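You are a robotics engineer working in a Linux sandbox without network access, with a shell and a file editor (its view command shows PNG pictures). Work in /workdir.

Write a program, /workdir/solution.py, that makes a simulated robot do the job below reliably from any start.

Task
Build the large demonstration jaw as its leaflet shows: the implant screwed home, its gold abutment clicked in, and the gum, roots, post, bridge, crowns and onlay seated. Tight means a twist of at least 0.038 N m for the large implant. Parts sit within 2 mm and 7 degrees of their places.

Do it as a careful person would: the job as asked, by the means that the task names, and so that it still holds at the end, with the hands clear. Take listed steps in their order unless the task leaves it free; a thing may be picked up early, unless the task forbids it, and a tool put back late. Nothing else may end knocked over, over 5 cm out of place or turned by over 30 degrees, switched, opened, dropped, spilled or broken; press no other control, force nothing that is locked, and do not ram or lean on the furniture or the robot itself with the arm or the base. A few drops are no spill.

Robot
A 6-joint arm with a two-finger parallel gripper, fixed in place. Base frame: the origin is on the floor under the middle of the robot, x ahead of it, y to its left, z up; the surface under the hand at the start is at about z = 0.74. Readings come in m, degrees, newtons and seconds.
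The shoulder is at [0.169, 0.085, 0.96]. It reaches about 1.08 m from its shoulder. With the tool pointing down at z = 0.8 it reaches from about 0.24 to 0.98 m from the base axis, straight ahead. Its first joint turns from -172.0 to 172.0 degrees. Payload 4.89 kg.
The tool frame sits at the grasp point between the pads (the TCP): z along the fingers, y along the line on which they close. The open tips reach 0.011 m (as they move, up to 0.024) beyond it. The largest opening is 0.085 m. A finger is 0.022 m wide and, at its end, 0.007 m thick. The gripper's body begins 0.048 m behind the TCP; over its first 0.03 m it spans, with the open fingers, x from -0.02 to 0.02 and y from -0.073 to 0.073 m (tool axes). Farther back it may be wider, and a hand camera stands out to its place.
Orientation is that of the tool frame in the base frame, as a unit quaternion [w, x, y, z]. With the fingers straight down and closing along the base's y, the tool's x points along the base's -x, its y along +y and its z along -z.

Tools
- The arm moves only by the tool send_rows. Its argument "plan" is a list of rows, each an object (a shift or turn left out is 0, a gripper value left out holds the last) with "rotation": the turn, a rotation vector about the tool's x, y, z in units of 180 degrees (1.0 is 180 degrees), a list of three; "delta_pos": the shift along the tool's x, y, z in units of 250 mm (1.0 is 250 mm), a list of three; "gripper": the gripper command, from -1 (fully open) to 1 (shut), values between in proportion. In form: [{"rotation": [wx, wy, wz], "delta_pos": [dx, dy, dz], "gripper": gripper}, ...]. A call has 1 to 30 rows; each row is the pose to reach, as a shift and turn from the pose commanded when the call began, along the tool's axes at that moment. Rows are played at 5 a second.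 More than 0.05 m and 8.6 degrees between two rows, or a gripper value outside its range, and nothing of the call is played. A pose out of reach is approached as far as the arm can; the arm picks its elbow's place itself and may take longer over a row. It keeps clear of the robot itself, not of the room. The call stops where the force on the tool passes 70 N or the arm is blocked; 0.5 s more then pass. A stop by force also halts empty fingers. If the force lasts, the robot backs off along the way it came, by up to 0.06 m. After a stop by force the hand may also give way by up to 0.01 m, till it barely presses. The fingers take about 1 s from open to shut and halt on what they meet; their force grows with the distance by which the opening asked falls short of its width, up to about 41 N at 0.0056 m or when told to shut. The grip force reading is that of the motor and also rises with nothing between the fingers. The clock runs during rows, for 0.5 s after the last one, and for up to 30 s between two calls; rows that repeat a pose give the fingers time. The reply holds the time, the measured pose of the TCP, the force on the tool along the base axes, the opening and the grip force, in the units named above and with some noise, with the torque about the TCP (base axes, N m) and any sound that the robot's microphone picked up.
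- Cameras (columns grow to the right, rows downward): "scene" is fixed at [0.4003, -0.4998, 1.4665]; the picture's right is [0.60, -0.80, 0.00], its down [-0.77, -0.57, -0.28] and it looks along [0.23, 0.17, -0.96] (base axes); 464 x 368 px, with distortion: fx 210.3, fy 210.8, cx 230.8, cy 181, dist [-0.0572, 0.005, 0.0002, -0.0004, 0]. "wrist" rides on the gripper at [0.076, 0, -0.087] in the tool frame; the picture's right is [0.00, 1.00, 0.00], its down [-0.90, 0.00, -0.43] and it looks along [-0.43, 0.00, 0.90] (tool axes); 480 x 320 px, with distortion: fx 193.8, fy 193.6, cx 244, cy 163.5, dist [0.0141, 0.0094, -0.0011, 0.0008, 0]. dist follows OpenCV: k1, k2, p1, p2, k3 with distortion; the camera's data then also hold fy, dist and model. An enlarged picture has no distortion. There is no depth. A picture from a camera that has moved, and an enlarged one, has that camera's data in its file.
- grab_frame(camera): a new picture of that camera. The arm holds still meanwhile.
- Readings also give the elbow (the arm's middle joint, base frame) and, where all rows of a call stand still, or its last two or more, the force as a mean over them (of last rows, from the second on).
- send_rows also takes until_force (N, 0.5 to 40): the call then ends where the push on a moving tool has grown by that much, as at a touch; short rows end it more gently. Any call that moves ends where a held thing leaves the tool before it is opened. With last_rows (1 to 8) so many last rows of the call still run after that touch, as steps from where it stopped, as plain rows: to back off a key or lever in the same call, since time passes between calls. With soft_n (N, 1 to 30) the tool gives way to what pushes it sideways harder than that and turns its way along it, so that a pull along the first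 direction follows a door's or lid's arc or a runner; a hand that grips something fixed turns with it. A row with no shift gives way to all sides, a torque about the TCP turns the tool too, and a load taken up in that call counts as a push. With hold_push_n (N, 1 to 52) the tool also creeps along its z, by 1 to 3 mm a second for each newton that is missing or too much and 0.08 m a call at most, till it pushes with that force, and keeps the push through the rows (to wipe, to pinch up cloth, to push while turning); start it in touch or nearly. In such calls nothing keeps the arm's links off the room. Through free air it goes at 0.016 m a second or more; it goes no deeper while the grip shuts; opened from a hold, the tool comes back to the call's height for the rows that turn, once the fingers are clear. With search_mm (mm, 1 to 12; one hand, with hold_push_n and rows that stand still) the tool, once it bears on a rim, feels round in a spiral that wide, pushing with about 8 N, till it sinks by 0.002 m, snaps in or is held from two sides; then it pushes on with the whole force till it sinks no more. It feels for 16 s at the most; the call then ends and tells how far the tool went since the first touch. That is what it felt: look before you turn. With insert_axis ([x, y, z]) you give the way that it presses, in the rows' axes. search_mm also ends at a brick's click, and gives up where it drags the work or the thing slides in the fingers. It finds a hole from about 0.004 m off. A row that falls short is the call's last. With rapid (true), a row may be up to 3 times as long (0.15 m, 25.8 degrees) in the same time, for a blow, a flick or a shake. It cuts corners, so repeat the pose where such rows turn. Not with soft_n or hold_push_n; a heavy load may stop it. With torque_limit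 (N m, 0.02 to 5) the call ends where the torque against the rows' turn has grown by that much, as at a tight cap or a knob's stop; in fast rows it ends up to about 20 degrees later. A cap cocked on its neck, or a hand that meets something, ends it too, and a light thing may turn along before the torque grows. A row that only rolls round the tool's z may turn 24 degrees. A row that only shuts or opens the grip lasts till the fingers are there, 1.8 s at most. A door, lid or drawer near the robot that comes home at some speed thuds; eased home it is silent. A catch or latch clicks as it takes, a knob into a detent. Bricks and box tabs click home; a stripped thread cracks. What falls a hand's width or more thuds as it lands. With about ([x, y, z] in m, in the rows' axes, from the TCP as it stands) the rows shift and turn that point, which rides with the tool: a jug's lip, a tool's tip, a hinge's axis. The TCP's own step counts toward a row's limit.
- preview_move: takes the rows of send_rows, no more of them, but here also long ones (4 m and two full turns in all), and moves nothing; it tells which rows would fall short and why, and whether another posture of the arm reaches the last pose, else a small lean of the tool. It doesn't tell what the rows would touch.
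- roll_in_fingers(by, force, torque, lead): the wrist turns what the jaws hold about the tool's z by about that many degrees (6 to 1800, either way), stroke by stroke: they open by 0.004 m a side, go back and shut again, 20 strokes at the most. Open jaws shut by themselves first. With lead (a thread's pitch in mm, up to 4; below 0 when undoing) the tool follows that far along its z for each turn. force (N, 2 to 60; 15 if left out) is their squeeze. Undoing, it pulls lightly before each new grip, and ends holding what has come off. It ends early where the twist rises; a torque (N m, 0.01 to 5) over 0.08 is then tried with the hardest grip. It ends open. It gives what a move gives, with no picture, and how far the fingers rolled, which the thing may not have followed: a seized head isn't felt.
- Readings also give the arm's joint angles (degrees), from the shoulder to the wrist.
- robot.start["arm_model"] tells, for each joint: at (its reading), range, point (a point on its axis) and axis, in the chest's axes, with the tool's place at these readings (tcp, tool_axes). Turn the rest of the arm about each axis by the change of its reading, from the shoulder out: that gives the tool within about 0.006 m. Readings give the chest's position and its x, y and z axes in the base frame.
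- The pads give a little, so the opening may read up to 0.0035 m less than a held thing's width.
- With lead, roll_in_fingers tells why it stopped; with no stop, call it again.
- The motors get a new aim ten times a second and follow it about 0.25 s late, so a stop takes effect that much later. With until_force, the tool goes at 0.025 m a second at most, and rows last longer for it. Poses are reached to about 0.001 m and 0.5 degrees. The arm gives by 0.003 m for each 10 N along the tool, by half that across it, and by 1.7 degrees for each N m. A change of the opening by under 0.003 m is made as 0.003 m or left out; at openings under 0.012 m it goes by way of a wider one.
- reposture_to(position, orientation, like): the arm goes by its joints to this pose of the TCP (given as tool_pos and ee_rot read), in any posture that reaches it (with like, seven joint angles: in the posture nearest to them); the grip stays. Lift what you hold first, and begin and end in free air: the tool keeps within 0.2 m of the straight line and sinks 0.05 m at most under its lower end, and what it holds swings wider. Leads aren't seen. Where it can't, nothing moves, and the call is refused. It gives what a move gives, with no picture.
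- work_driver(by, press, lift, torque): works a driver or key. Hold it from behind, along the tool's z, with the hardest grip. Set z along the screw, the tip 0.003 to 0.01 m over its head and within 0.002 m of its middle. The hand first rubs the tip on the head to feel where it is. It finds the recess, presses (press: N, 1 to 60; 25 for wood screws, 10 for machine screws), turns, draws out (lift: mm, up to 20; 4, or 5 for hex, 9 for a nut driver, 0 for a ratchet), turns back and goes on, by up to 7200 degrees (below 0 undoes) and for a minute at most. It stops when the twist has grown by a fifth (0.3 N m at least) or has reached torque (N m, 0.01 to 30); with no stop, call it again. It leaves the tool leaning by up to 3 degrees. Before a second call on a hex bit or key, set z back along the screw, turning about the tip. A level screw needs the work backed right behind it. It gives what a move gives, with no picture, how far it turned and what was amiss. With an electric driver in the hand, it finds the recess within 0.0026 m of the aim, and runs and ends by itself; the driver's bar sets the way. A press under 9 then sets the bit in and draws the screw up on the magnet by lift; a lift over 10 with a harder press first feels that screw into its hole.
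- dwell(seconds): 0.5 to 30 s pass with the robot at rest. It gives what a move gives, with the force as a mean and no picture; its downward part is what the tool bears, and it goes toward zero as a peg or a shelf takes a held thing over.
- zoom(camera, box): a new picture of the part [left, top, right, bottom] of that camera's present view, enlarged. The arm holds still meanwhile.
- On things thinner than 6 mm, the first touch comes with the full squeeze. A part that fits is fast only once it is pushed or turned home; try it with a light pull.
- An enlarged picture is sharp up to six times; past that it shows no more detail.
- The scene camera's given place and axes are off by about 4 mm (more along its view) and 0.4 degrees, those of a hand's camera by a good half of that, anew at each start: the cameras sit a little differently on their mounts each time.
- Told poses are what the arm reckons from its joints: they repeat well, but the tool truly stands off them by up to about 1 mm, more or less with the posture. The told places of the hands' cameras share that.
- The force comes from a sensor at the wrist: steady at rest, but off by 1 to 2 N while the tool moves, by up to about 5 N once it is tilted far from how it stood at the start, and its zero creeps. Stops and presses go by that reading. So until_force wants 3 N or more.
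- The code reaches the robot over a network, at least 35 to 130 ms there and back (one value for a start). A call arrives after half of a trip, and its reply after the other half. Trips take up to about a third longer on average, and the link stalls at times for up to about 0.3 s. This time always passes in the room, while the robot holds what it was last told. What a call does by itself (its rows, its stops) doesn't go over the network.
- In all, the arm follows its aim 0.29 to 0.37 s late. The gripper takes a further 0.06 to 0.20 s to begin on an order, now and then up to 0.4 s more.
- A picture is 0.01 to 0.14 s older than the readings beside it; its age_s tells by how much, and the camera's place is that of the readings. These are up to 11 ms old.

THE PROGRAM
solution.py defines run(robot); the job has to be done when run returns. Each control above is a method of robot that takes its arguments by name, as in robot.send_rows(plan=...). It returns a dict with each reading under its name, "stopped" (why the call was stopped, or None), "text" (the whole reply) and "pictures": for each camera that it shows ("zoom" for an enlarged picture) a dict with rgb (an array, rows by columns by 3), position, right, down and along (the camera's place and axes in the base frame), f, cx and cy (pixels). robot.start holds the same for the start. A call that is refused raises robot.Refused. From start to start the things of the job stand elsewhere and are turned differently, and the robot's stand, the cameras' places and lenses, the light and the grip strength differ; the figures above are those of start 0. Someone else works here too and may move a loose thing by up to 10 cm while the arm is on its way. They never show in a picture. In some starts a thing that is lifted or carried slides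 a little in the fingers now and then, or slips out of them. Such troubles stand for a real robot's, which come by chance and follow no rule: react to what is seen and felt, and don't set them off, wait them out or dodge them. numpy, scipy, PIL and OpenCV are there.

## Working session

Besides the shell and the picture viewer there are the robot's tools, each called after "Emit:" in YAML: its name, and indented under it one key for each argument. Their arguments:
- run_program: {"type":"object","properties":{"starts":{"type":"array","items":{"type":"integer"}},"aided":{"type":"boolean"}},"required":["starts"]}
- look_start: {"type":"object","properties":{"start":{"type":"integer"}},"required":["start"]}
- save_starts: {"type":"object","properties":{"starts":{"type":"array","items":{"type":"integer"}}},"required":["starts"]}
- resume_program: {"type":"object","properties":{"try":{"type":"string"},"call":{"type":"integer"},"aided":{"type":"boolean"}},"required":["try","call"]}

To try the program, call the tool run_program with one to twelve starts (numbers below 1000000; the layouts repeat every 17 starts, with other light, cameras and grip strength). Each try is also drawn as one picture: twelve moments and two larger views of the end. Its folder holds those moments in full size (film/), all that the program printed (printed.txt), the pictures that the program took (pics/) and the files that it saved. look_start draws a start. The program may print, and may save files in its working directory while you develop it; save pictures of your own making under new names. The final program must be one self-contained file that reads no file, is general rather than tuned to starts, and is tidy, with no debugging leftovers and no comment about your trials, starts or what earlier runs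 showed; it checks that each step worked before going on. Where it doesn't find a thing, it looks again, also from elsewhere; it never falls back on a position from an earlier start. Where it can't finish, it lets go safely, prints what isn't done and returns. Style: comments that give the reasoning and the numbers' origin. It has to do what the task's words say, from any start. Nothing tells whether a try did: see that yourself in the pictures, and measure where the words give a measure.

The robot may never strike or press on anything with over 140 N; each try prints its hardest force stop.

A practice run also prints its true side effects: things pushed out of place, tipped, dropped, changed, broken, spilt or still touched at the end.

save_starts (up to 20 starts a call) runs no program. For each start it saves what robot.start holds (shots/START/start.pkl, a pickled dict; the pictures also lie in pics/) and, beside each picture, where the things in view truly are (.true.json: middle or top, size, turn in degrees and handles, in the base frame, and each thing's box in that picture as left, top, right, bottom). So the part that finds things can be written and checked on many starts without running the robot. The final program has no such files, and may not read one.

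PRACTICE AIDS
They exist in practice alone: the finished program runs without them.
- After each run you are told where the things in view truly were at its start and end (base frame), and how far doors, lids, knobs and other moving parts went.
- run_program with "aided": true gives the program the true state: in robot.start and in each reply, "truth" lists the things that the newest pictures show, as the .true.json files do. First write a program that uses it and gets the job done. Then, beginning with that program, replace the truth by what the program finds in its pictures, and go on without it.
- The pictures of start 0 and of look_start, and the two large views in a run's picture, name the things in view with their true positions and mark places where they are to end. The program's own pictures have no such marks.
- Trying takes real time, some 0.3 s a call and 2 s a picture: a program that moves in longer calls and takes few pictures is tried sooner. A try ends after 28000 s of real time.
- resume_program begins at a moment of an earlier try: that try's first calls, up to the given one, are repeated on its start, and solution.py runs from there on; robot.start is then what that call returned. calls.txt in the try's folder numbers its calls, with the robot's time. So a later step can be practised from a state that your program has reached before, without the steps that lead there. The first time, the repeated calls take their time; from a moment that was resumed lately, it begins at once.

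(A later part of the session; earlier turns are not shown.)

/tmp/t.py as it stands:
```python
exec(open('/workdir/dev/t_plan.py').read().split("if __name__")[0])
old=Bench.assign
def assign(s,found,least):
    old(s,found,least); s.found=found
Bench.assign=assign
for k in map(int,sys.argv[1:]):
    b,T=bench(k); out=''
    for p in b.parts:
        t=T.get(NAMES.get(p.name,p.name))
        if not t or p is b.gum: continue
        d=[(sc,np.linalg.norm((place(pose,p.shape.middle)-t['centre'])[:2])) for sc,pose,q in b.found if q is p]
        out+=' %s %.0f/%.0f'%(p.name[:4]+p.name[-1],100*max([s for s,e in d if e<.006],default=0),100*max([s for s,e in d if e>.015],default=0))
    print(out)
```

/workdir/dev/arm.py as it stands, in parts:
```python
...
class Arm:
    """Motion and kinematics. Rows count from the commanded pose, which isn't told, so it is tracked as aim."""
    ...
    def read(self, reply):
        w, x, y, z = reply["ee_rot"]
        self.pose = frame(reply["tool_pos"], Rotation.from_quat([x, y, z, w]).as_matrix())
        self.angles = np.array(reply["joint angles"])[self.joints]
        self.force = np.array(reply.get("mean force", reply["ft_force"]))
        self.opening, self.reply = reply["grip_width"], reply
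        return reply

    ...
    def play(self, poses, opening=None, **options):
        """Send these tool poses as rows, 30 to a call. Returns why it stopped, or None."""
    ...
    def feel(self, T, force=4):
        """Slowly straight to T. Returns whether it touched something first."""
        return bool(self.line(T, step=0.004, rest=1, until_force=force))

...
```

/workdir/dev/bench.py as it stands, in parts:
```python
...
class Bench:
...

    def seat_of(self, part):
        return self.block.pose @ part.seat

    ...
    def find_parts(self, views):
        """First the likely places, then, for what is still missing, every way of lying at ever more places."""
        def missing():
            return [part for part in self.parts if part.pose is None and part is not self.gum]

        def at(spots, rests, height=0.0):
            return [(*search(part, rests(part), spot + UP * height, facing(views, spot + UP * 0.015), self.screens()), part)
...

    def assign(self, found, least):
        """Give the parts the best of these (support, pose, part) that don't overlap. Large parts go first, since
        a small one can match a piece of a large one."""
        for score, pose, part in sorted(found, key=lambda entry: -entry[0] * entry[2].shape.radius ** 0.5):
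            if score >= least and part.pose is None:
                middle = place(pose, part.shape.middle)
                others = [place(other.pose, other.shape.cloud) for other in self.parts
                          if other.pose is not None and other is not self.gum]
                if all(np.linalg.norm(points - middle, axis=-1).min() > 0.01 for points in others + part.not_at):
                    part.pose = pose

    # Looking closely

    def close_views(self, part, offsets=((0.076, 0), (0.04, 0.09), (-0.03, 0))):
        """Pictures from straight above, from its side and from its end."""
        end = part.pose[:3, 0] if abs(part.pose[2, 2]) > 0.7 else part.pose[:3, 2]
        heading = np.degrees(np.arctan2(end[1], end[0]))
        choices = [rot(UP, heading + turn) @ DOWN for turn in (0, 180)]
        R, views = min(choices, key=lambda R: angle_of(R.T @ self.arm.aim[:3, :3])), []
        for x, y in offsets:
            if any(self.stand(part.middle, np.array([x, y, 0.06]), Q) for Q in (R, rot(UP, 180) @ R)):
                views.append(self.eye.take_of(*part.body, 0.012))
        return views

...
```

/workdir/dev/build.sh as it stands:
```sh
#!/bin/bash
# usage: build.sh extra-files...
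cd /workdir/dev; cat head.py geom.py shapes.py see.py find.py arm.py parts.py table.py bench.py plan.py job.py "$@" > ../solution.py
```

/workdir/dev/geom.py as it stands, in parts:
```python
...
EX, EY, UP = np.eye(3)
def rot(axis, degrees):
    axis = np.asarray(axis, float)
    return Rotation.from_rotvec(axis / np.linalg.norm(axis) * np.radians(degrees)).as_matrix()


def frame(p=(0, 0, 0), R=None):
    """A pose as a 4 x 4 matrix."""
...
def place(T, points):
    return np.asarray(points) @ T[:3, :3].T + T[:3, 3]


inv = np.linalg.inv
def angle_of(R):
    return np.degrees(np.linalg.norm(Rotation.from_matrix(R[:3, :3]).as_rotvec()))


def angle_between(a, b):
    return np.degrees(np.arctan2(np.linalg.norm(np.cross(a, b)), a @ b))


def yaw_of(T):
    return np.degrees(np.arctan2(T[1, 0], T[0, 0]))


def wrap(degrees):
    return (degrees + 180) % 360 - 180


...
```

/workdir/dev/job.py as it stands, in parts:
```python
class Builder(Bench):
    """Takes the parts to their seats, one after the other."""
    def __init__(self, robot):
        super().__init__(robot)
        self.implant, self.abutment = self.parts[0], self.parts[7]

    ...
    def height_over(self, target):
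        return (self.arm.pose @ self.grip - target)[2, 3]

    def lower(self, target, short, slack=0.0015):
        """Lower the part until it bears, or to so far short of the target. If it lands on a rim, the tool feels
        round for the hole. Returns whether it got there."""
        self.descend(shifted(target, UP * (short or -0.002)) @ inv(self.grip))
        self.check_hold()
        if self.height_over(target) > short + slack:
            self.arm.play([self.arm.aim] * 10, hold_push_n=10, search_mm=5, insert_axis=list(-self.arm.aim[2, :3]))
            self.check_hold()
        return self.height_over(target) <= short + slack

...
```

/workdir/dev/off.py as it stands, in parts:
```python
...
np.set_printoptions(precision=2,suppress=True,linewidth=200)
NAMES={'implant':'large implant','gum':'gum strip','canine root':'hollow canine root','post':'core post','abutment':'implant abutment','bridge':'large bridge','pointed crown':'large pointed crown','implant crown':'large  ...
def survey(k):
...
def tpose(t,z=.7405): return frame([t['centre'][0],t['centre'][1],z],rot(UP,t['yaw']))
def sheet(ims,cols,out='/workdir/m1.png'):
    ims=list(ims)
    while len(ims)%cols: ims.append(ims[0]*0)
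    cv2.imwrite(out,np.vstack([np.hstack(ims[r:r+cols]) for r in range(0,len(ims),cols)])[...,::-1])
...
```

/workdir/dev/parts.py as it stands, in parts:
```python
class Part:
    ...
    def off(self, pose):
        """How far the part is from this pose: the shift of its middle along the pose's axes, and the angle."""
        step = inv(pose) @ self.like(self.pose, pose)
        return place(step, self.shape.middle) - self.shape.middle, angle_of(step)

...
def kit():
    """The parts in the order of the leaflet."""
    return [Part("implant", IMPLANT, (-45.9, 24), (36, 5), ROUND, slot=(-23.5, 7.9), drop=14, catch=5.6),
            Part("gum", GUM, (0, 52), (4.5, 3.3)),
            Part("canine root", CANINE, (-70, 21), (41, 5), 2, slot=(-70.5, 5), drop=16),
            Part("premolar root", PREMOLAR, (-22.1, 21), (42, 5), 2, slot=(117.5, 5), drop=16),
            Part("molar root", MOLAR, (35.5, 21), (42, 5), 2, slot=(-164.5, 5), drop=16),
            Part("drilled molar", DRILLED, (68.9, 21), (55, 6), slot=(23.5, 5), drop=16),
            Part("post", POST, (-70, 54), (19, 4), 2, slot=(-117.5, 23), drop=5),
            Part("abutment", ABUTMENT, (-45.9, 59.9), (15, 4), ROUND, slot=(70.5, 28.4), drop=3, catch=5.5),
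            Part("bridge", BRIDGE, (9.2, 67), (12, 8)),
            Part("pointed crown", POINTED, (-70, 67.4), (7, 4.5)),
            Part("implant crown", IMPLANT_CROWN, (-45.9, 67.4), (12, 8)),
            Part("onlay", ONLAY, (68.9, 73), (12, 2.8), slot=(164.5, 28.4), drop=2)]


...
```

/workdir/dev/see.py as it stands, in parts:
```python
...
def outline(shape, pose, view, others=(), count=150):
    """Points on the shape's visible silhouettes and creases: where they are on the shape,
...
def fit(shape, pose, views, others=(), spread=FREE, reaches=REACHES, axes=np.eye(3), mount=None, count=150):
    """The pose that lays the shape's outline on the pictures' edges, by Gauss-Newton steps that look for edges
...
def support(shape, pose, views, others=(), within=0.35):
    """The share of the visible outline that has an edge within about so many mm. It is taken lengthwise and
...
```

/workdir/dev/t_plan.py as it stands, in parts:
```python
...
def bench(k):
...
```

```bash
cd /workdir; export OMP_NUM_THREADS=1 OPENBLAS_NUM_THREADS=1; python3 - <<'EOF'
s=open('dev/bench.py').read()
a=s.index('    def assign(self, found, least):'); b=s.index('    # Looking closely')
s=s[:a]+'''    def assign(self, found, least):
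        """Give the parts the best of these (support, pose, part) that don't overlap. The surest goes first: the one
        that matches far better there than anywhere else, and is large, since a small part can match a piece of a
        large one."""
        while True:
            taken = [place(part.pose, part.shape.cloud) for part in self.parts
                     if part.pose is not None and part is not self.gum]
            choices = []
            for part in self.missing():
                free = [(score, pose) for score, pose, whose in found if whose is part and score > 0 and all(
                    np.linalg.norm(points - place(pose, part.shape.middle), axis=-1).min() > 0.01
                    for points in taken + part.not_at)]
                score, pose = max(free, key=first, default=(0, None))
                if score >= least:
                    elsewhere = max([0.3] + [other for other, T in free
                                             if np.linalg.norm(place(T - pose, part.shape.middle)) > 0.015])
                    choices.append(((2 * score - elsewhere) * part.shape.radius ** 0.5, pose, part))
            if not choices:
                return
            _, pose, part = max(choices, key=first)
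            part.pose = pose

'''+s[b:]
s=s.replace('''        def missing():
            return [part for part in self.parts if part.pose is None and part is not self.gum]

''','')
s=s.replace(' missing()',' self.missing()')
s=s.replace('''    def seat_of(self''','''    def missing(self):
        return [part for part in self.parts if part.pose is None and part is not self.gum]

    def seat_of(self''')
open('dev/bench.py','w').write(s)
EOF
sed -i 's/if q is p\]/if q is p and sc>0]/' /tmp/t.py
python3 /tmp/t.py 20 15 2 24 > /tmp/a.txt & python3 /tmp/t.py 23 25 11 12 > /tmp/b.txt; wait; cat /tmp/a.txt /tmp/b.txt | grep -v cal
```

```text
start 20 31s []
 implt 51/32 canit 74/39 premt 65/37 molat 64/37 drilr 70/33 postt 87/0 abutt 56/0 bride 78/42 poinn 79/46 impln 77/76 onlay 78/0
start 15 19s []
 implt 57/27 canit 77/39 premt 58/36 molat 63/39 drilr 71/33 postt 77/0 abutt 62/0 bride 69/39 poinn 79/46 impln 75/71 onlay 71/0
start 2 25s []
 implt 48/43 canit 59/43 premt 63/36 molat 53/41 drilr 75/32 postt 65/0 abutt 44/0 bride 80/33 poinn 59/56 impln 67/57 onlay 68/0
start 24 47s []
 implt 43/34 canit 72/39 premt 59/39 molat 56/35 drilr 63/30 postt 78/0 abutt 50/0 bride 75/24 poinn 71/50 impln 83/75 onlay 57/0
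start 23 94s []
 implt 43/26 canit 60/31 premt 53/27 molat 38/31 drilr 54/23 postt 76/0 abutt 43/0 bride 68/32 poinn 57/36 impln 64/58 onlay 56/0
start 25 29s []
 implt 52/32 canit 77/46 premt 58/41 molat 54/30 drilr 67/32 postt 83/0 abutt 46/0 bride 77/25 poinn 79/48 impln 81/74 onlay 70/0
start 11 133s []
 implt 43/42 canit 64/38 premt 37/37 molat 38/27 drilr 53/19 postt 54/0 abutt 48/35 bride 51/28 poinn 49/47 impln 70/39 onlay 58/38
start 12 14s []
 implt 59/29 canit 78/49 premt 72/35 molat 67/33 drilr 67/0 postt 84/0 abutt 60/0 bride 78/24 poinn 76/57 impln 81/57 onlay 69/0
```

```bash
cd /workdir; cat > dev/dbg.py <<'EOF'


# ---- development logging ----
import pickle, time, traceback
np.set_printoptions(precision=1, suppress=True, linewidth=200)
NAMES={'implant':'large implant','gum':'gum strip','canine root':'hollow canine root','post':'core post','abutment':'implant abutment','bridge':'large bridge','pointed crown':'large pointed crown','implant crown':'large implant crown','onlay':'molar onlay','block':'demonstration jaw block','rack':'root rack'}
class D: truth={}; calls=0; n=0; b=None; ctx=''; t=0
class Proxy:
    def __init__(s,r): s.r=r; s.start=r.start; s.Refused=r.Refused; s.note(r.start)
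    def note(s,r):
        for t in r.get('truth') or []:
            o=D.truth.get(t['name'])
            if o and np.linalg.norm(np.subtract(o['centre'],t['centre']))>.012 and not (D.b and D.b.held and NAMES.get(D.b.held.name,D.b.held.name)==t['name']) and t['name']!=getattr(D,'last',None): print('   ## MOVED',t['name'],np.subtract(t['centre'],o['centre'])*1000,'tilt',t.get('tilt'),'call',D.calls)
            D.truth[t['name']]=t
    def __getattr__(s,n):
        def f(**k):
            r=getattr(s.r,n)(**k); D.calls+=1; s.note(r); D.t=r.get('time_s',D.t)
            h=[l for l in r['text'].split('\n') if l.startswith('heard')]
            if h or (r['stopped'] and 'until_force' not in k) or 'search_mm' in k: print('   ##',D.calls,n,r['stopped'],h,[l for l in r['text'].split('\n') if 'search' in l or 'felt' in l or 'first touch' in l])
            if D.b and D.b.held: D.last=NAMES.get(D.b.held.name,D.b.held.name)
            return r
        return f
def rv(T): return np.degrees(Rotation.from_matrix(T[:3,:3]).as_rotvec())
def vs_truth(p,pose):
    t=D.truth.get(NAMES.get(p.name,p.name))
    if not t: return ''
    return 'err %s yaw %.0f tilt %s/%.0f'%((place(pose,p.shape.middle)-t['centre'])*1000,wrap(yaw_of(pose)-t['yaw']),t.get('tilt'),angle_between(pose[:3,2],UP))
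_refit=refit
def refit(shape,pose,views,others,spreads,**o):
    poses=[fit(shape,pose,views,others,s,**o) for s in spreads]; sc=[support(shape,T,views,others) for T in poses]
    D.scores.append('/'.join('%.0f'%(100*x) for x in sc)); D.views=views; D.others=others
    r=_refit(shape,pose,views,others,spreads,**o); D.fits.append((shape,r[1],r[0])); return r
def dump(tag,name):
    if not D.fits: return
    shape,pose,_=max(D.fits,key=lambda f:f[2]); ims=[]
    for v in D.views:
        im=np.uint8(np.clip(v.rgb[...,::-1]*1.3,0,255)).copy()
        for u in outline(shape,pose,v,D.others,110)[1]: cv2.circle(im,tuple((u*8).astype(int)),7,(255,255,0),-1,cv2.LINE_AA,3)
        ims.append(im)
    D.n+=1; cv2.imwrite('v%03d_%s_%s.jpg'%(D.n,tag,name.replace(' ','_')),np.hstack(ims))
    D.log.append((D.n,tag,name,[(cv2.imencode('.png',v.rgb)[1],v.told,v.pose,v.f,v.centre,v.blockers[0][1],D.b.arm.opening) for v in D.views],pose,{p.name:(p.pose,p.seated) for p in D.b.parts+[D.b.block,D.b.rack]},dict(D.truth)))
def hook(name,after):
    old=getattr(Builder,name)
    def new(s,*a,**k):
        D.scores=[]; D.fits=[]; before=(s.grip,a[0].pose if a and isinstance(a[0],Part) else None,s.held); r=None
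        try: r=old(s,*a,**k); return r
        finally:
            try: after(s,before,r,*a)
            except Exception: traceback.print_exc()
    setattr(Builder,name,new)
def a_inspect(s,b,r,p):
    if p.pose is None: print(' inspect',p.name,D.scores,'LOST')
    else:
        sh,an=p.off(s.seat_of(p)); print(' inspect',p.name,D.scores,'seat %s %.1f'%(sh*1000,an) if np.linalg.norm(sh)<.02 else place(inv(s.block.pose),p.middle)*1000,vs_truth(p,p.pose),'call',D.calls)
    dump('inspect',p.name)
def a_glance(s,b,r,p):
    print('  glance',p.name,D.scores,(place(p.pose,p.shape.middle)-place(b[1],p.shape.middle))*1000,'%.2f'%angle_of(inv(p.pose)@b[1])); dump('glance',p.name)
def a_grip(s,b,r):
    if s.held: print('  in hand',D.scores,(place(s.grip,s.held.shape.middle)-place(b[0],s.held.shape.middle))*1000,rv(s.grip@inv(b[0])),vs_truth(s.held,s.arm.pose@s.grip)); dump('held',s.held.name)
def a_hold(s,b,r,p,g): print('  hold %.1f of %.1f lean %.0f'%(s.arm.opening*1000,g.width*1000,angle_between(s.arm.pose[:3,2],-UP)),'call',D.calls)
def a_lower(s,b,r,t,short,*a): print('  lower',r,place(inv(t),(s.arm.pose@s.grip)[:3,3])*1000,'short %.1f'%(short*1000),s.arm.force,'call',D.calls)
def a_survey(s,b,r):
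    print('survey',D.calls,'mount',s.eye.mount[:3,3]*1000,[(p.name,'MISSING' if p.pose is None else vs_truth(p,p.pose)) for p in s.parts+[s.block,s.rack] if p.pose is None or (NAMES.get(p.name,p.name) in D.truth and np.linalg.norm((p.middle-D.truth[NAMES.get(p.name,p.name)]['centre'])[:2])>.006)])
def a_install(s,b,r,p):
    print('==',p.name,p.seated,'call',D.calls,'t %.0f'%D.t,'real %.0f'%(time.time()-D.t0))
def a_twist(s,b,r): print('   twist %.3f z %.1f'%(r,(s.arm.pose[2,3]-s.block.pose[2,3])*1000),D.truth.get('large implant',{}).get('yaw'))
def a_click(s,b,r,t): print('   click %.1f'%(s.height_over(t)*1000))
for n,f in dict(inspect=a_inspect,glance=a_glance,measure_grip=a_grip,take_hold=a_hold,lower=a_lower,survey=a_survey,install=a_install,twist=a_twist,click=a_click).items(): hook(n,f)
_init=Builder.__init__
def init(s,robot): _init(s,robot); D.b=s
Builder.__init__=init
_run=run
def run(robot):
    D.t0=time.time(); D.log=[]; D.truth={}; D.calls=D.n=0; D.b=None
    try: _run(Proxy(robot))
    except Exception: traceback.print_exc(); print(traceback.format_exc())
    pickle.dump(D.log,open('log.pkl','wb'))
    print('\n'*30)
EOF
dev/build.sh dbg.py; python3 -c "import solution"
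```

```text
(no output)
```

Emit:
run_program:
  starts: [1]
  aided: true

```text
start 1: the program ran to its end; ended at 1813 s after 1073 calls; force stops 0; side effects: none; picture: runs/021_start1/film.png
truly, at the start (base frame, m): demonstration jaw block middle [0.622, -0.376, 0.769], turned -86.0 degrees; gum strip middle [0.728, -0.429, 0.745], turned -91.0 degrees; hollow canine root middle [0.498, -0.189, 0.763], turned 23.0 degrees; premolar root middle [0.457, -0.476, 0.769], turned -151.0 degrees; molar root middle [0.46, -0.275, 0.769], turned 153.0 degrees; drilled molar middle [0.748, -0.19, 0.769], turned 82.0 degrees; core post middle [0.52, -0.308, 0.776], turned -90.0 degrees; molar onlay middle [0.519, -0.59, 0.779], turned -90.0 degrees; large bridge middle [0.578, -0.156, 0.753], turned -67.0 degrees; large pointed crown middle [0.457, -0.393, 0.756], turned -59.0 degrees; large implant crown middle [0.635, -0.59, 0.753], turned 47.0 degrees; large implant middle [0.76, -0.276, 0.747], turned 92.0 degrees; implant abutment middle [0.52, -0.496, 0.779], turned -90.0 degrees; root rack middle [0.52, -0.425, 0.758], turned -90.0 degrees; address label middle [0.722, -0.095, 0.815], turned -90.0 degrees; label feeder middle [0.756, -0.095, 0.777], turned -90.0 degrees
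truly, at the end (base frame, m): demonstration jaw block middle [0.623, -0.444, 0.769], turned -85.0 degrees; gum strip middle [0.623, -0.444, 0.797], turned -86.0 degrees; hollow canine root middle [0.617, -0.374, 0.784], turned -85.0 degrees; premolar root middle [0.622, -0.421, 0.79], turned 93.0 degrees; molar root middle [0.462, -0.278, 0.769], turned 153.0 degrees; drilled molar middle [0.748, -0.19, 0.769], turned 82.0 degrees; core post middle [0.52, -0.308, 0.776], turned -90.0 degrees; molar onlay middle [0.519, -0.59, 0.779], turned -90.0 degrees; large bridge middle [0.578, -0.156, 0.753], turned -67.0 degrees; large pointed crown middle [0.457, -0.393, 0.756], turned -59.0 degrees; large implant crown middle [0.635, -0.59, 0.753], turned 47.0 degrees; large implant middle [0.619, -0.398, 0.786], turned 141.0 degrees; implant abutment middle [0.52, -0.496, 0.779], turned -90.0 degrees; root rack middle [0.52, -0.425, 0.758], turned -90.0 degrees; blue mailer right inner wall middle [0.58, -0.037, 0.741], turned to 0.0 degrees (shut 90.0, open 0.0); address label middle [0.722, -0.095, 0.815], turned -90.0 degrees
truly, parts that move: blue mailer right front ear turns from 90 (shut) to 0 (open) degrees: -0 at the start, -0 to -0 on the way, -0 at the end; blue mailer front wall turns from 90 (shut) to 0 (open) degrees: 0 at the start, 0 to 0 on the way, 0 at the end; blue mailer right outer wall turns from 90 (shut) to 0 (open) degrees: -0 at the start, -0 to -0 on the way, -0 at the end; blue mailer right inner wall turns from 90 (shut) to 0 (open) degrees: 0 at the start, 0 to 0 on the way, 0 at the end; blue mailer right wall top turns from 90 (shut) to 0 (open) degrees: 0 at the start, 0 to 0 on the way, 0 at the end; blue mailer right back ear turns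 from 90 (shut) to 0 (open) degrees: 0 at the start, 0 to 0 on the way, 0 at the end; blue mailer right lid wing turns from 90 (shut) to 0 (open) degrees: 0 at the start, 0 to 0 on the way, 0 at the end; blue mailer lid turns from 90 (shut) to 0 (open) degrees: -0 at the start, -0 to -0 on the way, -0 at the end
 [-0.1  0.4 -0.2] short 0.0 [0.  0.1 0.3] call 769
survey 808 mount [ 0.1 -1.7  0. ] []
 inspect molar root ['61/60'] [-179.3 -148.4   29.5] err [ 0.3 -0.4  0.6] yaw 180 tilt 0/0 call 814
  glance molar root ['58'] [-0.2 -0.1  0. ] 0.01
  hold 25.6 of 26.2 lean 0 call 819
  glance block ['10'] [0. 0. 0.] 0.00
molar root: the block has moved
  in hand ['63/63'] [ 0. -0. -0.] [ 0.4  0.6 -0. ] err [ 0.  -0.4  0.6] yaw -179 tilt 1/1
  lower True [0.1 0.1 0. ] short 0.0 [-0.4 -0.6  0.2] call 829
survey 868 mount [ 0.1 -1.7  0. ] []
 inspect molar root ['59/58'] [-179.  -148.6   29.9] err [ 0.1 -0.6  1. ] yaw -180 tilt 0/0 call 874
  glance molar root ['58'] [0.3 0.3 0. ] 0.00
  hold 25.6 of 26.2 lean 1 call 879
  glance block ['11'] [0. 0. 0.] 0.00
molar root: the block has moved
  in hand ['65/65'] [0.2 0.1 0.1] [-0.2  0.6  0. ] err [ 0.8 -0.3  0.8] yaw 179 tilt 1/0
  lower True [ 0.6 -0.1 -0.3] short 0.0 [ 0.1 -0.1  0.2] call 889
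survey 928 mount [ 0.1 -1.7  0. ] []
 inspect molar root ['62/62'] [-178.5 -148.1   29.5] err [0.1 0.2 0.6] yaw -0 tilt 0/0 call 934
  glance molar root ['60'] [-0.6  0.2  0. ] 0.09
  hold 25.6 of 26.2 lean 0 call 939
  glance block ['10'] [0. 0. 0.] 0.00
molar root: the block has moved
  in hand ['69/69'] [-0.1  0.1 -0.2] [ 0.2 -0.  -0. ] err [-0.7  0.2 -0.2] yaw 1 tilt 0/0
  lower True [-0.4 -0.2  0.1] short 0.0 [-0.1  0.1  0.5] call 949
survey 988 mount [ 0.1 -1.7  0. ] []
 inspect molar root ['58/58'] [-178.5 -147.5   29.8] err [ 0.2 -0.8  0.9] yaw -180 tilt 0/0 call 994
  glance molar root ['56'] [0.4 0.2 0. ] 0.10
  hold 25.6 of 26.2 lean 0 call 999
  glance block ['11'] [0. 0. 0.] 0.00
molar root: the block has moved
  in hand ['65/65'] [0.3 0.1 0.1] [-0.   0.5  0. ] err [0.7 0.5 0.1] yaw -180 tilt 0/0
  lower True [-0.  -0.6 -0.2] short 0.0 [-0.2 -0.5  0.9] call 1009
survey 1048 mount [ 0.1 -1.7  0. ] []
 inspect molar root ['61/61'] [-178.2 -147.3   29.7] err [ 0.6 -0.2  0.8] yaw 0 tilt 0/0 call 1054
  glance molar root ['61'] [-0.6 -0.2  0. ] 0.08
  hold 25.6 of 26.2 lean 0 call 1059
  glance block ['23'] [0. 0. 0.] 0.00
molar root: the block has moved
  in hand ['69/69'] [-0.4  0.  -0.1] [ 0.3 -0.3 -0. ] err [-0.8 -0.   0.5] yaw -0 tilt 1/0
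  lower True [-0.4 -0.2  0. ] short 0.0 [-0.7  0.3  0.7] call 1069
== molar root False call 1072 t 1812 real 1885
Stopped: the molar root could not be seated. Not done: molar root, drilled molar, post, abutment, bridge, pointed crown, implant crown, onlay
```

```bash
cd /workdir; head -75 runs/021_start1/printed.txt | cut -c1-190; ls runs/021_start1 | grep -v "^v0[3-9]" | tr '\n' ' '
```

```text
   ## MOVED demonstration jaw block [  1. -68.   0.] tilt 0 call 46
survey 48 mount [ 0.1 -1.7  0. ] [('block', 'err [-1.  68.   0.7] yaw -1 tilt 0/0')]
 inspect implant ['64/65'] [-89.6 145.5   6.8] err [ 0.3  0.4 -0.1] yaw 149 tilt 84/85 call 54
  glance implant ['44'] [ 0.1 -0.6 -0. ] 0.15
  hold 14.8 of 14.8 lean 35 call 60
  glance rack ['36'] [ 0.5 -0.2  0. ] 0.13
  in hand ['67/67'] [ 0.1 -0.1  0.1] [ 0.1 -0.1 -0.2] err [ 0.4 -0.2  0.1] yaw 177 tilt 1/1
  lower True [-0.  -0.2  7.6] short 8.0 [ 1.3  0.6 -0.3] call 68
 inspect implant ['71/71'] [  18.9 -103.3   29.1] err [ 0.4 -0.7  0.3] yaw 177 tilt 0/0 call 76
  glance implant ['78'] [ 0.  -0.1  0. ] 0.05
  hold 14.8 of 14.8 lean 0 call 81
  glance block ['6'] [0. 0. 0.] 0.00
implant: the block has moved
  glance rack ['67'] [-0.5  0.5  0. ] 0.10
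  in hand ['87/88'] [0.1 0.  0. ] [ 0.2 -0.1 -0. ] err [0.3 0.  0.3] yaw 176 tilt 0/0
  lower True [ 0.2 -0.  14.2] short 14.0 [ 0.3  0.1 -0.3] call 93
survey 132 mount [ 0.1 -1.7  0. ] []
 inspect implant ['74/74'] [-50.8 -99.   29.6] err [-0.  -0.2  0.7] yaw 133 tilt 0/1 call 138
  glance implant ['78'] [ 0.1 -0.4  0. ] 0.13
  hold 14.8 of 14.8 lean 1 call 143
  glance block ['66'] [0.4 0.1 0. ] 0.07
  in hand ['80/82'] [-0.  -0.1  0.1] [ 0.8 -0.  -0. ] err [ 0.2 -0.8  0.3] yaw 134 tilt 1/1
  lower True [-0.1  0.1  5.9] short 0.0 [ 0.1 -0.6  0. ] call 151
   ## 153 roll_in_fingers the twist at the wrist rose to the torque asked for [] []
   twist -0.025 z 80.1 148.0
   twist 0.015 z 80.1 145.0
   twist 0.030 z 80.1 143.0
   twist 0.000 z 80.1 141.0
   twist 0.020 z 80.2 141.0
   twist -0.045 z 80.2 141.0
   twist -0.035 z 80.2 141.0
   twist 0.110 z 80.2 141.0
 inspect implant ['73/73'] seat [-0.6  0.3  0.1] 0.2 err [ 0.6 -0.2 -0.3] yaw 134 tilt 0/0 call 186
== implant True call 186 t 400 real 463
 inspect gum ['70/70', '36/35'] [ -6.8 106.    4.5] err [ 0.2 -0.3 -0.4] yaw -1 tilt 0/1 call 192
  glance gum ['72'] [-0.2  0.   0. ] 0.02
  hold 46.0 of 45.2 lean 1 call 197
  glance block ['83'] [ 0.1  0.6 -0. ] 0.13
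  in hand ['73/73'] [ 0.1 -0.1 -0.1] [-0.   0.4  0.2] err [ 0.2  0.2 -0.2] yaw 0 tilt 1/0
  lower True [ 0.1  0.1 -0. ] short 0.0 [ 0.6  0.6 -0.2] call 205
 inspect gum ['67/66', '36/35'] seat [-0.2  0.2  0.3] 0.6 err [0.3 0.1 0.1] yaw 0 tilt 0/1 call 213
== gum True call 213 t 435 real 497
 inspect canine root ['77/77'] [-263.3 -104.8   23.3] err [ 0.1 -0.7  0.4] yaw -0 tilt 0/0 call 219
  glance canine root ['71'] [0.3 0.4 0. ] 0.05
  hold 19.2 of 19.7 lean 0 call 225
  glance block ['60'] [-0.1  0.   0. ] 0.01
  in hand ['80/81'] [-0.   0.2  0.2] [-0.2  0.1 -0. ] err [ 0.5 -0.6  0.4] yaw -0 tilt 1/0
  lower True [-0.1  0.2  5.1] short 5.4 [0.3 0.3 0.5] call 233
 inspect canine root ['76/76'] seat [0.3 0.  0. ] 1.0 err [ 0.7 -0.5  0.1] yaw 0 tilt 0/0 call 241
== canine root True call 241 t 481 real 536
 inspect premolar root ['71/71'] [  19.7 -168.3   29.6] err [-0.1 -0.8  0.7] yaw 179 tilt 0/0 call 247
  glance premolar root ['65'] [0.7 0.6 0. ] 0.10
  hold 21.3 of 21.7 lean 0 call 252
  glance block ['80'] [ 0.  -0.1 -0. ] 0.02
  in hand ['74/75'] [0.3 0.1 0.2] [ 0.1  0.1 -0. ] err [ 0.3 -0.8  0.5] yaw 180 tilt 0/0
  lower True [ 0.2 -0.2  5. ] short 5.3 [0.2 0.2 0. ] call 260
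 inspect premolar root ['69/69'] seat [-0.5  0.6  0.1] 1.7 err [ 0.  -0.6  0.8] yaw 180 tilt 0/0 call 268
== premolar root True call 268 t 524 real 575
 inspect molar root ['58/58'] [-180.5 -148.7   29.6] err [ 0.9 -0.8  0.7] yaw -0 tilt 0/0 call 274
  glance molar root ['59'] [-0.5 -0.2  0. ] 0.16
  hold 25.6 of 26.2 lean 0 call 279
  glance block ['10'] [0. 0. 0.] 0.00
molar root: the block has moved
  in hand ['69/69'] [-0.1  0.1 -0.1] [ 0.3  0.2 -0. ] err [-0.2 -0.7  0. ] yaw -0 tilt 1/0
  lower True [-0.3 -0.2 -0.1] short 0.0 [-0.3  0.   0.6] call 289
survey 328 mount [ 0.1 -1.7  0. ] []
 inspect molar root ['58/57'] [-180.5 -148.7   29.8] err [0.2 0.1 0.9] yaw -1 tilt 0/0 call 334
  glance molar root ['62'] [-0.6  0.1  0. ] 0.21
  hold 25.6 of 26.2 lean 0 call 339
  glance block ['11'] [0. 0. 0.] 0.00
molar root: the block has moved
  in hand ['69/69'] [0.3 0.1 0. ] [ 0.1 -0.1 -0. ] err [ 0.3 -0.4  0.1] yaw 0 tilt 0/0
  lower True [-0.1  0.5 -0.2] short 0.0 [-0.5 -0.7 -0.4] call 349
survey 388 mount [ 0.1 -1.7  0. ] []
 inspect molar root ['62/62'] [-180.1 -148.9   29.6] err [-0.1 -0.3  0.7] yaw 1 tilt 0/0 call 394
calls.txt film film.png log.pkl pics printed.txt solution.py v001_inspect_implant.jpg v002_glance_implant.jpg v003_glance_rack.jpg v004_held_implant.jpg v005_inspect_implant.jpg v006_glance_implant.jpg v007_glance_block.jpg v008_glance_rack.jpg v009_held_implant.jpg v010_inspect_implant.jpg v011_glance_implant.jpg v012_glance_block.jpg v013_held_implant.jpg v014_inspect_implant.jpg v015_inspect_gum.jpg v016_glance_gum.jpg v017_glance_block.jpg v018_held_gum.jpg v019_inspect_gum.jpg v020_inspect_canine_root.jpg v021_glance_canine_root.jpg v022_glance_block.jpg v023_held_canine_root.jpg v024_inspect_canine_root.jpg v025_inspect_premolar_root.jpg v026_glance_premolar_root.jpg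 v027_glance_block.jpg v028_held_premolar_root.jpg v029_inspect_premolar_root.jpg 
```

```bash
cd /workdir; cat > dev/vs.py <<'EOF'
import sys,glob,cv2,numpy as np
# usage: vs.py folder width n1 n2 ... -> m1.png, rows packed to 1440 px
d=sys.argv[1]; w=int(sys.argv[2]); tiles=[]
for n in sys.argv[3:]:
    for f in sorted(glob.glob(f'/workdir/runs/{d}/v{int(n):03d}_*' if n.isdigit() else f'/workdir/runs/{d}/v*{n}*')):
        im=cv2.imread(f); k=max(1,round(im.shape[1]/im.shape[0]/1.5))
        for t in np.array_split(im,k,1):
            t=cv2.resize(t,(w,w*2//3),interpolation=cv2.INTER_AREA); cv2.putText(t,f.split('/')[-1][1:-4],(2,11),0,.4,(0,0,255)); tiles.append(t)
c=min(len(tiles),1440//w)
while len(tiles)%c: tiles.append(tiles[0]*0)
cv2.imwrite('/workdir/m1.png',np.vstack([np.hstack(tiles[i:i+c]) for i in range(0,len(tiles),c)]))
EOF
ls runs/021_start1 | grep "^v03" | tr '\n' ' '; python3 dev/vs.py 021_start1 480 22 27 32; sed -n 150,182p runs/021_start1/calls.txt | tr '\n' ';'
```

```text
v030_inspect_molar_root.jpg v031_glance_molar_root.jpg v032_glance_block.jpg v033_held_molar_root.jpg v034_inspect_molar_root.jpg v035_glance_molar_root.jpg v036_glance_block.jpg v037_held_molar_root.jpg v038_inspect_molar_root.jpg v039_glance_molar_root.jpg 150 248.1 s send_rows;151 251.3 s send_rows;152 302.4 s roll_in_fingers;153 339.4 s roll_in_fingers;154 340.4 s send_rows;155 342.1 s send_rows;156 345.7 s dwell;157 347.3 s dwell;158 348.4 s send_rows;159 352.0 s dwell;160 353.6 s dwell;161 354.8 s send_rows;162 358.4 s dwell;163 360.0 s dwell;164 361.1 s send_rows;165 364.7 s dwell;166 366.3 s dwell;167 367.5 s send_rows;168 371.1 s dwell;169 372.7 s dwell;170 373.9 s send_rows;171 377.6 s dwell;172 379.1 s dwell;173 380.3 s send_rows;174 383.9 s dwell;175 385.5 s dwell;176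 386.6 s send_rows;177 390.2 s dwell;178 391.9 s dwell;179 393.4 s send_rows;180 394.6 s send_rows;181 396.8 s send_rows;182 396.9 s zoom;
```

View /workdir/m1.png

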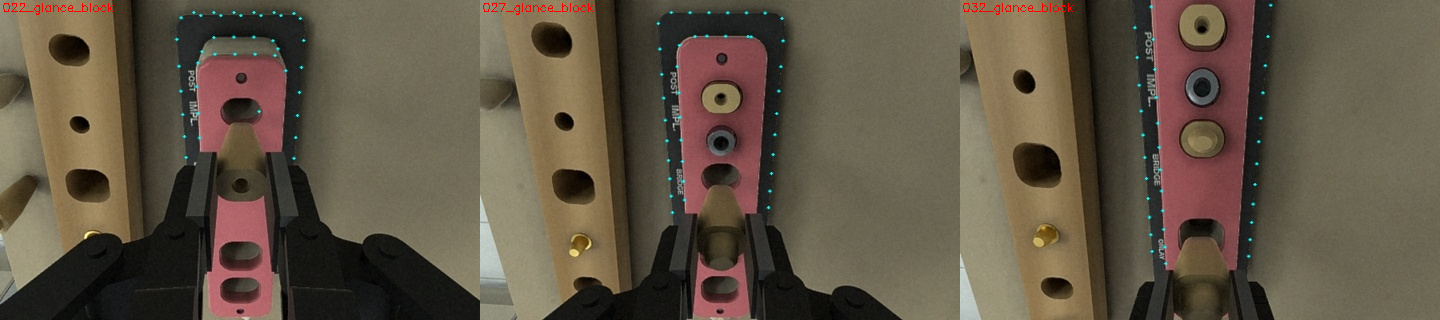

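```bash
cd /workdir; sed -n '/^def run/,$p' runs/016_start1/solution.py; cat runs/016_start1/calls.txt | tail -n +52 | head -40 | tr '\n' ';'
```

```text
def run(robot):
    s=resume(robot,1,'014_start1'); a=s.arm; p=s.P['implant']; T=s.block.pose@frame([-.0459,0,.024])
    def st(tag,n=25):
        e=extra(a.reply); m=np.array([a.read(robot.dwell(seconds=.5))['moment'][2] for _ in range(n)])
        s.zoom(IMPLANT,T); print(tag,'yaw',s.t(p)['yaw'],'tool',round(yaw_of(a.pose),2),'Mz %.3f sd %.3f'%(m.mean(),m.std()),e)
    st('open'); a.set_opening(0); st('grip')
    for k in range(8):
        a.play([a.aim@frame(R=rot(UP,2))]*2); st(k)
    a.set_opening(.023); st('open'); a.set_opening(0); st('grip')
    for k in range(3):
        a.play([a.aim@frame(R=rot(UP,-3))]*2); st(-k)
    print(a.play([a.aim@frame(R=rot(UP,k)) for k in range(1,25)],torque_limit=.08)); st('limit')
    a.set_opening(.023); st('open')
52 165.2 s roll_in_fingers;53 165.3 s zoom;54 166.4 s dwell;55 167.5 s dwell;56 168.6 s dwell;57 169.7 s dwell;58 170.8 s dwell;59 172.0 s dwell;60 173.1 s dwell;61 174.2 s dwell;62 175.3 s dwell;63 176.4 s dwell;64 177.5 s dwell;65 178.6 s dwell;66 179.7 s dwell;67 180.8 s dwell;68 181.9 s dwell;69 183.0 s dwell;70 184.1 s dwell;71 185.2 s dwell;72 186.3 s dwell;73 187.4 s dwell;74 188.5 s dwell;75 189.6 s dwell;76 190.7 s dwell;77 191.8 s dwell;78 192.9 s dwell;79 193.0 s zoom;80 194.8 s send_rows;81 195.9 s dwell;82 197.0 s dwell;83 198.1 s dwell;84 199.4 s dwell;85 200.5 s dwell;86 201.6 s dwell;87 202.7 s dwell;88 203.8 s dwell;89 204.9 s dwell;90 206.0 s dwell;91 207.1 s dwell;
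```

```bash
cd /workdir; cat > dev/e3.py <<'EOF'
np.set_printoptions(precision=2, suppress=True, linewidth=200)
def run(robot):
    a=Arm(robot)
    for k in range(8):
        if k: a.play([a.aim@frame(R=rot(UP,2.5))]*2)
        R=[robot.dwell(seconds=.5) for _ in range(10)]
        print(k,'%.1f'%yaw_of(a.pose),np.array([r['moment'][2] for r in R]),'sdF',np.std([r['ft_force'] for r in R],0),'sdM',np.std([r['moment'] for r in R],0))
    print(R[-1]['text'])
    print(robot.send_rows(plan=[{}]*10)['text'])
EOF
dev/build.sh e3.py
```

```text
(no output)
```

Emit:
resume_program:
  try: "021_start1"
  call: 155

```text
start 1: the program ran to its end; ended at 442 s after 88 calls; force stops 0; side effects: dj implant is still touched; picture: runs/022_start1/film.png
truly, at the start (base frame, m): demonstration jaw block middle [0.622, -0.376, 0.769], turned -86.0 degrees; gum strip middle [0.728, -0.429, 0.745], turned -91.0 degrees; hollow canine root middle [0.498, -0.189, 0.763], turned 23.0 degrees; premolar root middle [0.457, -0.476, 0.769], turned -151.0 degrees; molar root middle [0.46, -0.275, 0.769], turned 153.0 degrees; drilled molar middle [0.748, -0.19, 0.769], turned 82.0 degrees; core post middle [0.52, -0.308, 0.776], turned -90.0 degrees; molar onlay middle [0.519, -0.59, 0.779], turned -90.0 degrees; large bridge middle [0.578, -0.156, 0.753], turned -67.0 degrees; large pointed crown middle [0.457, -0.393, 0.756], turned -59.0 degrees; large implant crown middle [0.635, -0.59, 0.753], turned 47.0 degrees; large implant middle [0.76, -0.276, 0.747], turned 92.0 degrees; implant abutment middle [0.52, -0.496, 0.779], turned -90.0 degrees; root rack middle [0.52, -0.425, 0.758], turned -90.0 degrees; address label middle [0.722, -0.095,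 0.815], turned -90.0 degrees; label feeder middle [0.756, -0.095, 0.777], turned -90.0 degrees
truly, at the end (base frame, m): demonstration jaw block middle [0.623, -0.444, 0.769], turned -85.0 degrees; gum strip middle [0.728, -0.429, 0.745], turned -91.0 degrees; premolar root middle [0.457, -0.476, 0.769], turned -151.0 degrees; molar onlay middle [0.519, -0.59, 0.779], turned -90.0 degrees; large bridge middle [0.578, -0.156, 0.753], turned -67.0 degrees; large pointed crown middle [0.457, -0.393, 0.756], turned -59.0 degrees; large implant crown middle [0.635, -0.59, 0.753], turned 47.0 degrees; large implant middle [0.619, -0.398, 0.786], turned 141.0 degrees; implant abutment middle [0.52, -0.496, 0.779], turned -90.0 degrees; root rack middle [0.52, -0.425, 0.758], turned -90.0 degrees; label feeder middle [0.756, -0.095, 0.777], turned -90.0 degrees; demonstration jaw leaflet middle [0.98, -0.401, 0.873], turned -81.0 degrees; blue mailer right inner wall middle [0.58, -0.037, 0.741], turned to 0.0 degrees (shut 90.0, open 0.0); blue mailer right wall top middle [0.58, -0.005, 0.741], turned to 0.0 degrees (shut 90.0, open 0.0); blue mailer right outer wall middle [0.58, 0.027, 0.741], turned to -0.0 degrees (shut 90.0, open 0.0); blue mailer right back ear middle [0.667, 0.034, 0.741], turned to 0.0 degrees (shut 90.0, open 0.0)
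truly, parts that move: blue mailer right front ear turns from 90 (shut) to 0 (open) degrees: -0 at the start, -0 to -0 on the way, -0 at the end; blue mailer front wall turns from 90 (shut) to 0 (open) degrees: 0 at the start, 0 to 0 on the way, 0 at the end; blue mailer right outer wall turns from 90 (shut) to 0 (open) degrees: -0 at the start, -0 to -0 on the way, -0 at the end; blue mailer right inner wall turns from 90 (shut) to 0 (open) degrees: 0 at the start, 0 to 0 on the way, 0 at the end; blue mailer right wall top turns from 90 (shut) to 0 (open) degrees: 0 at the start, 0 to 0 on the way, 0 at the end; blue mailer right back ear turns from 90 (shut) to 0 (open) degrees: 0 at the start, 0 to 0 on the way, 0 at the end; blue mailer right lid wing turns from 90 (shut) to 0 (open) degrees: 0 at the start, 0 to 0 on the way, 0 at the end; blue mailer lid turns from 90 (shut) to 0 (open) degrees: -0 at the start, -0 to -0 on the way, -0 at the end
0 154.1 [-0.03 -0.04 -0.03 -0.02 -0.02 -0.02 -0.01 -0.02 -0.02 -0.02] sdF [0.12 0.14 0.17] sdM [0.02 0.01 0.01]
1 151.6 [0.01 0.02 0.01 0.01 0.02 0.01 0.01 0.01 0.01 0.01] sdF [0.13 0.13 0.15] sdM [0.02 0.02 0.  ]
2 149.0 [ 0.    0.    0.    0.   -0.01  0.    0.01  0.    0.    0.  ] sdF [0.18 0.12 0.1 ] sdM [0.02 0.02 0.  ]
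3 146.6 [ 0.08  0.06 -0.01 -0.02 -0.01 -0.01 -0.01 -0.01 -0.01 -0.01] sdF [0.16 0.14 0.13] sdM [0.02 0.02 0.03]
4 144.2 [ 0.08  0.06  0.06  0.05 -0.02 -0.02  0.    0.01  0.01  0.01] sdF [0.2  0.15 0.14] sdM [0.02 0.02 0.03]
5 141.5 [ 0.   -0.03 -0.03 -0.02 -0.03 -0.02 -0.02 -0.02 -0.02 -0.01] sdF [0.13 0.09 0.08] sdM [0.01 0.02 0.01]
6 139.3 [ 0.04 -0.02 -0.03 -0.01  0.    0.04  0.    0.01  0.    0.  ] sdF [0.23 0.27 0.09] sdM [0.03 0.02 0.02]
7 136.7 [0.1  0.08 0.04 0.03 0.03 0.03 0.03 0.02 0.03 0.03] sdF [0.09 0.14 0.15] sdM [0.02 0.01 0.02]
time_s: 438.8
tool_pos: [0.6191, -0.3976, 0.8203]
ee_rot: [0.013, 0.37, 0.929, 0.002]
ft_force: [0.3, 0.1, 0.0]
mean force: [0.35, 0.32, -0.06]
moment: [-0.06, 0.05, 0.03]
grip_width: 0.0148
finger_force: 37.9
joint angles: [-47.0, 37.1, 0.0, 90.5, 128.9, 89.3, -3.5]
elbow: [0.2399, -0.1819, 1.299]
chest position: [0.0, 0.0001, 0.9601]
chest axes: [[1.0, 0.0, 0.0], [0.0, 1.0, 0.0], [0.0, 0.0, 1.0]]
time_s: 441.6
tool_pos: [0.6191, -0.3976, 0.8203]
ee_rot: [0.012, 0.37, 0.929, 0.001]
ft_force: [0.2, 0.4, -0.1]
mean force: [0.37, 0.3, -0.03]
moment: [-0.09, 0.07, 0.03]
grip_width: 0.0148
finger_force: 37.4
joint angles: [-47.0, 37.1, 0.0, 90.5, 128.9, 89.3, -3.4]
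elbow: [0.2399, -0.1819, 1.299]
joints allow a turn about the tool's z of: [170.0, -170.0]
chest position: [0.0, 0.0001, 0.9601]
chest axes: [[1.0, 0.0, 0.0], [0.0, 1.0, 0.0], [0.0, 0.0, 1.0]]
```

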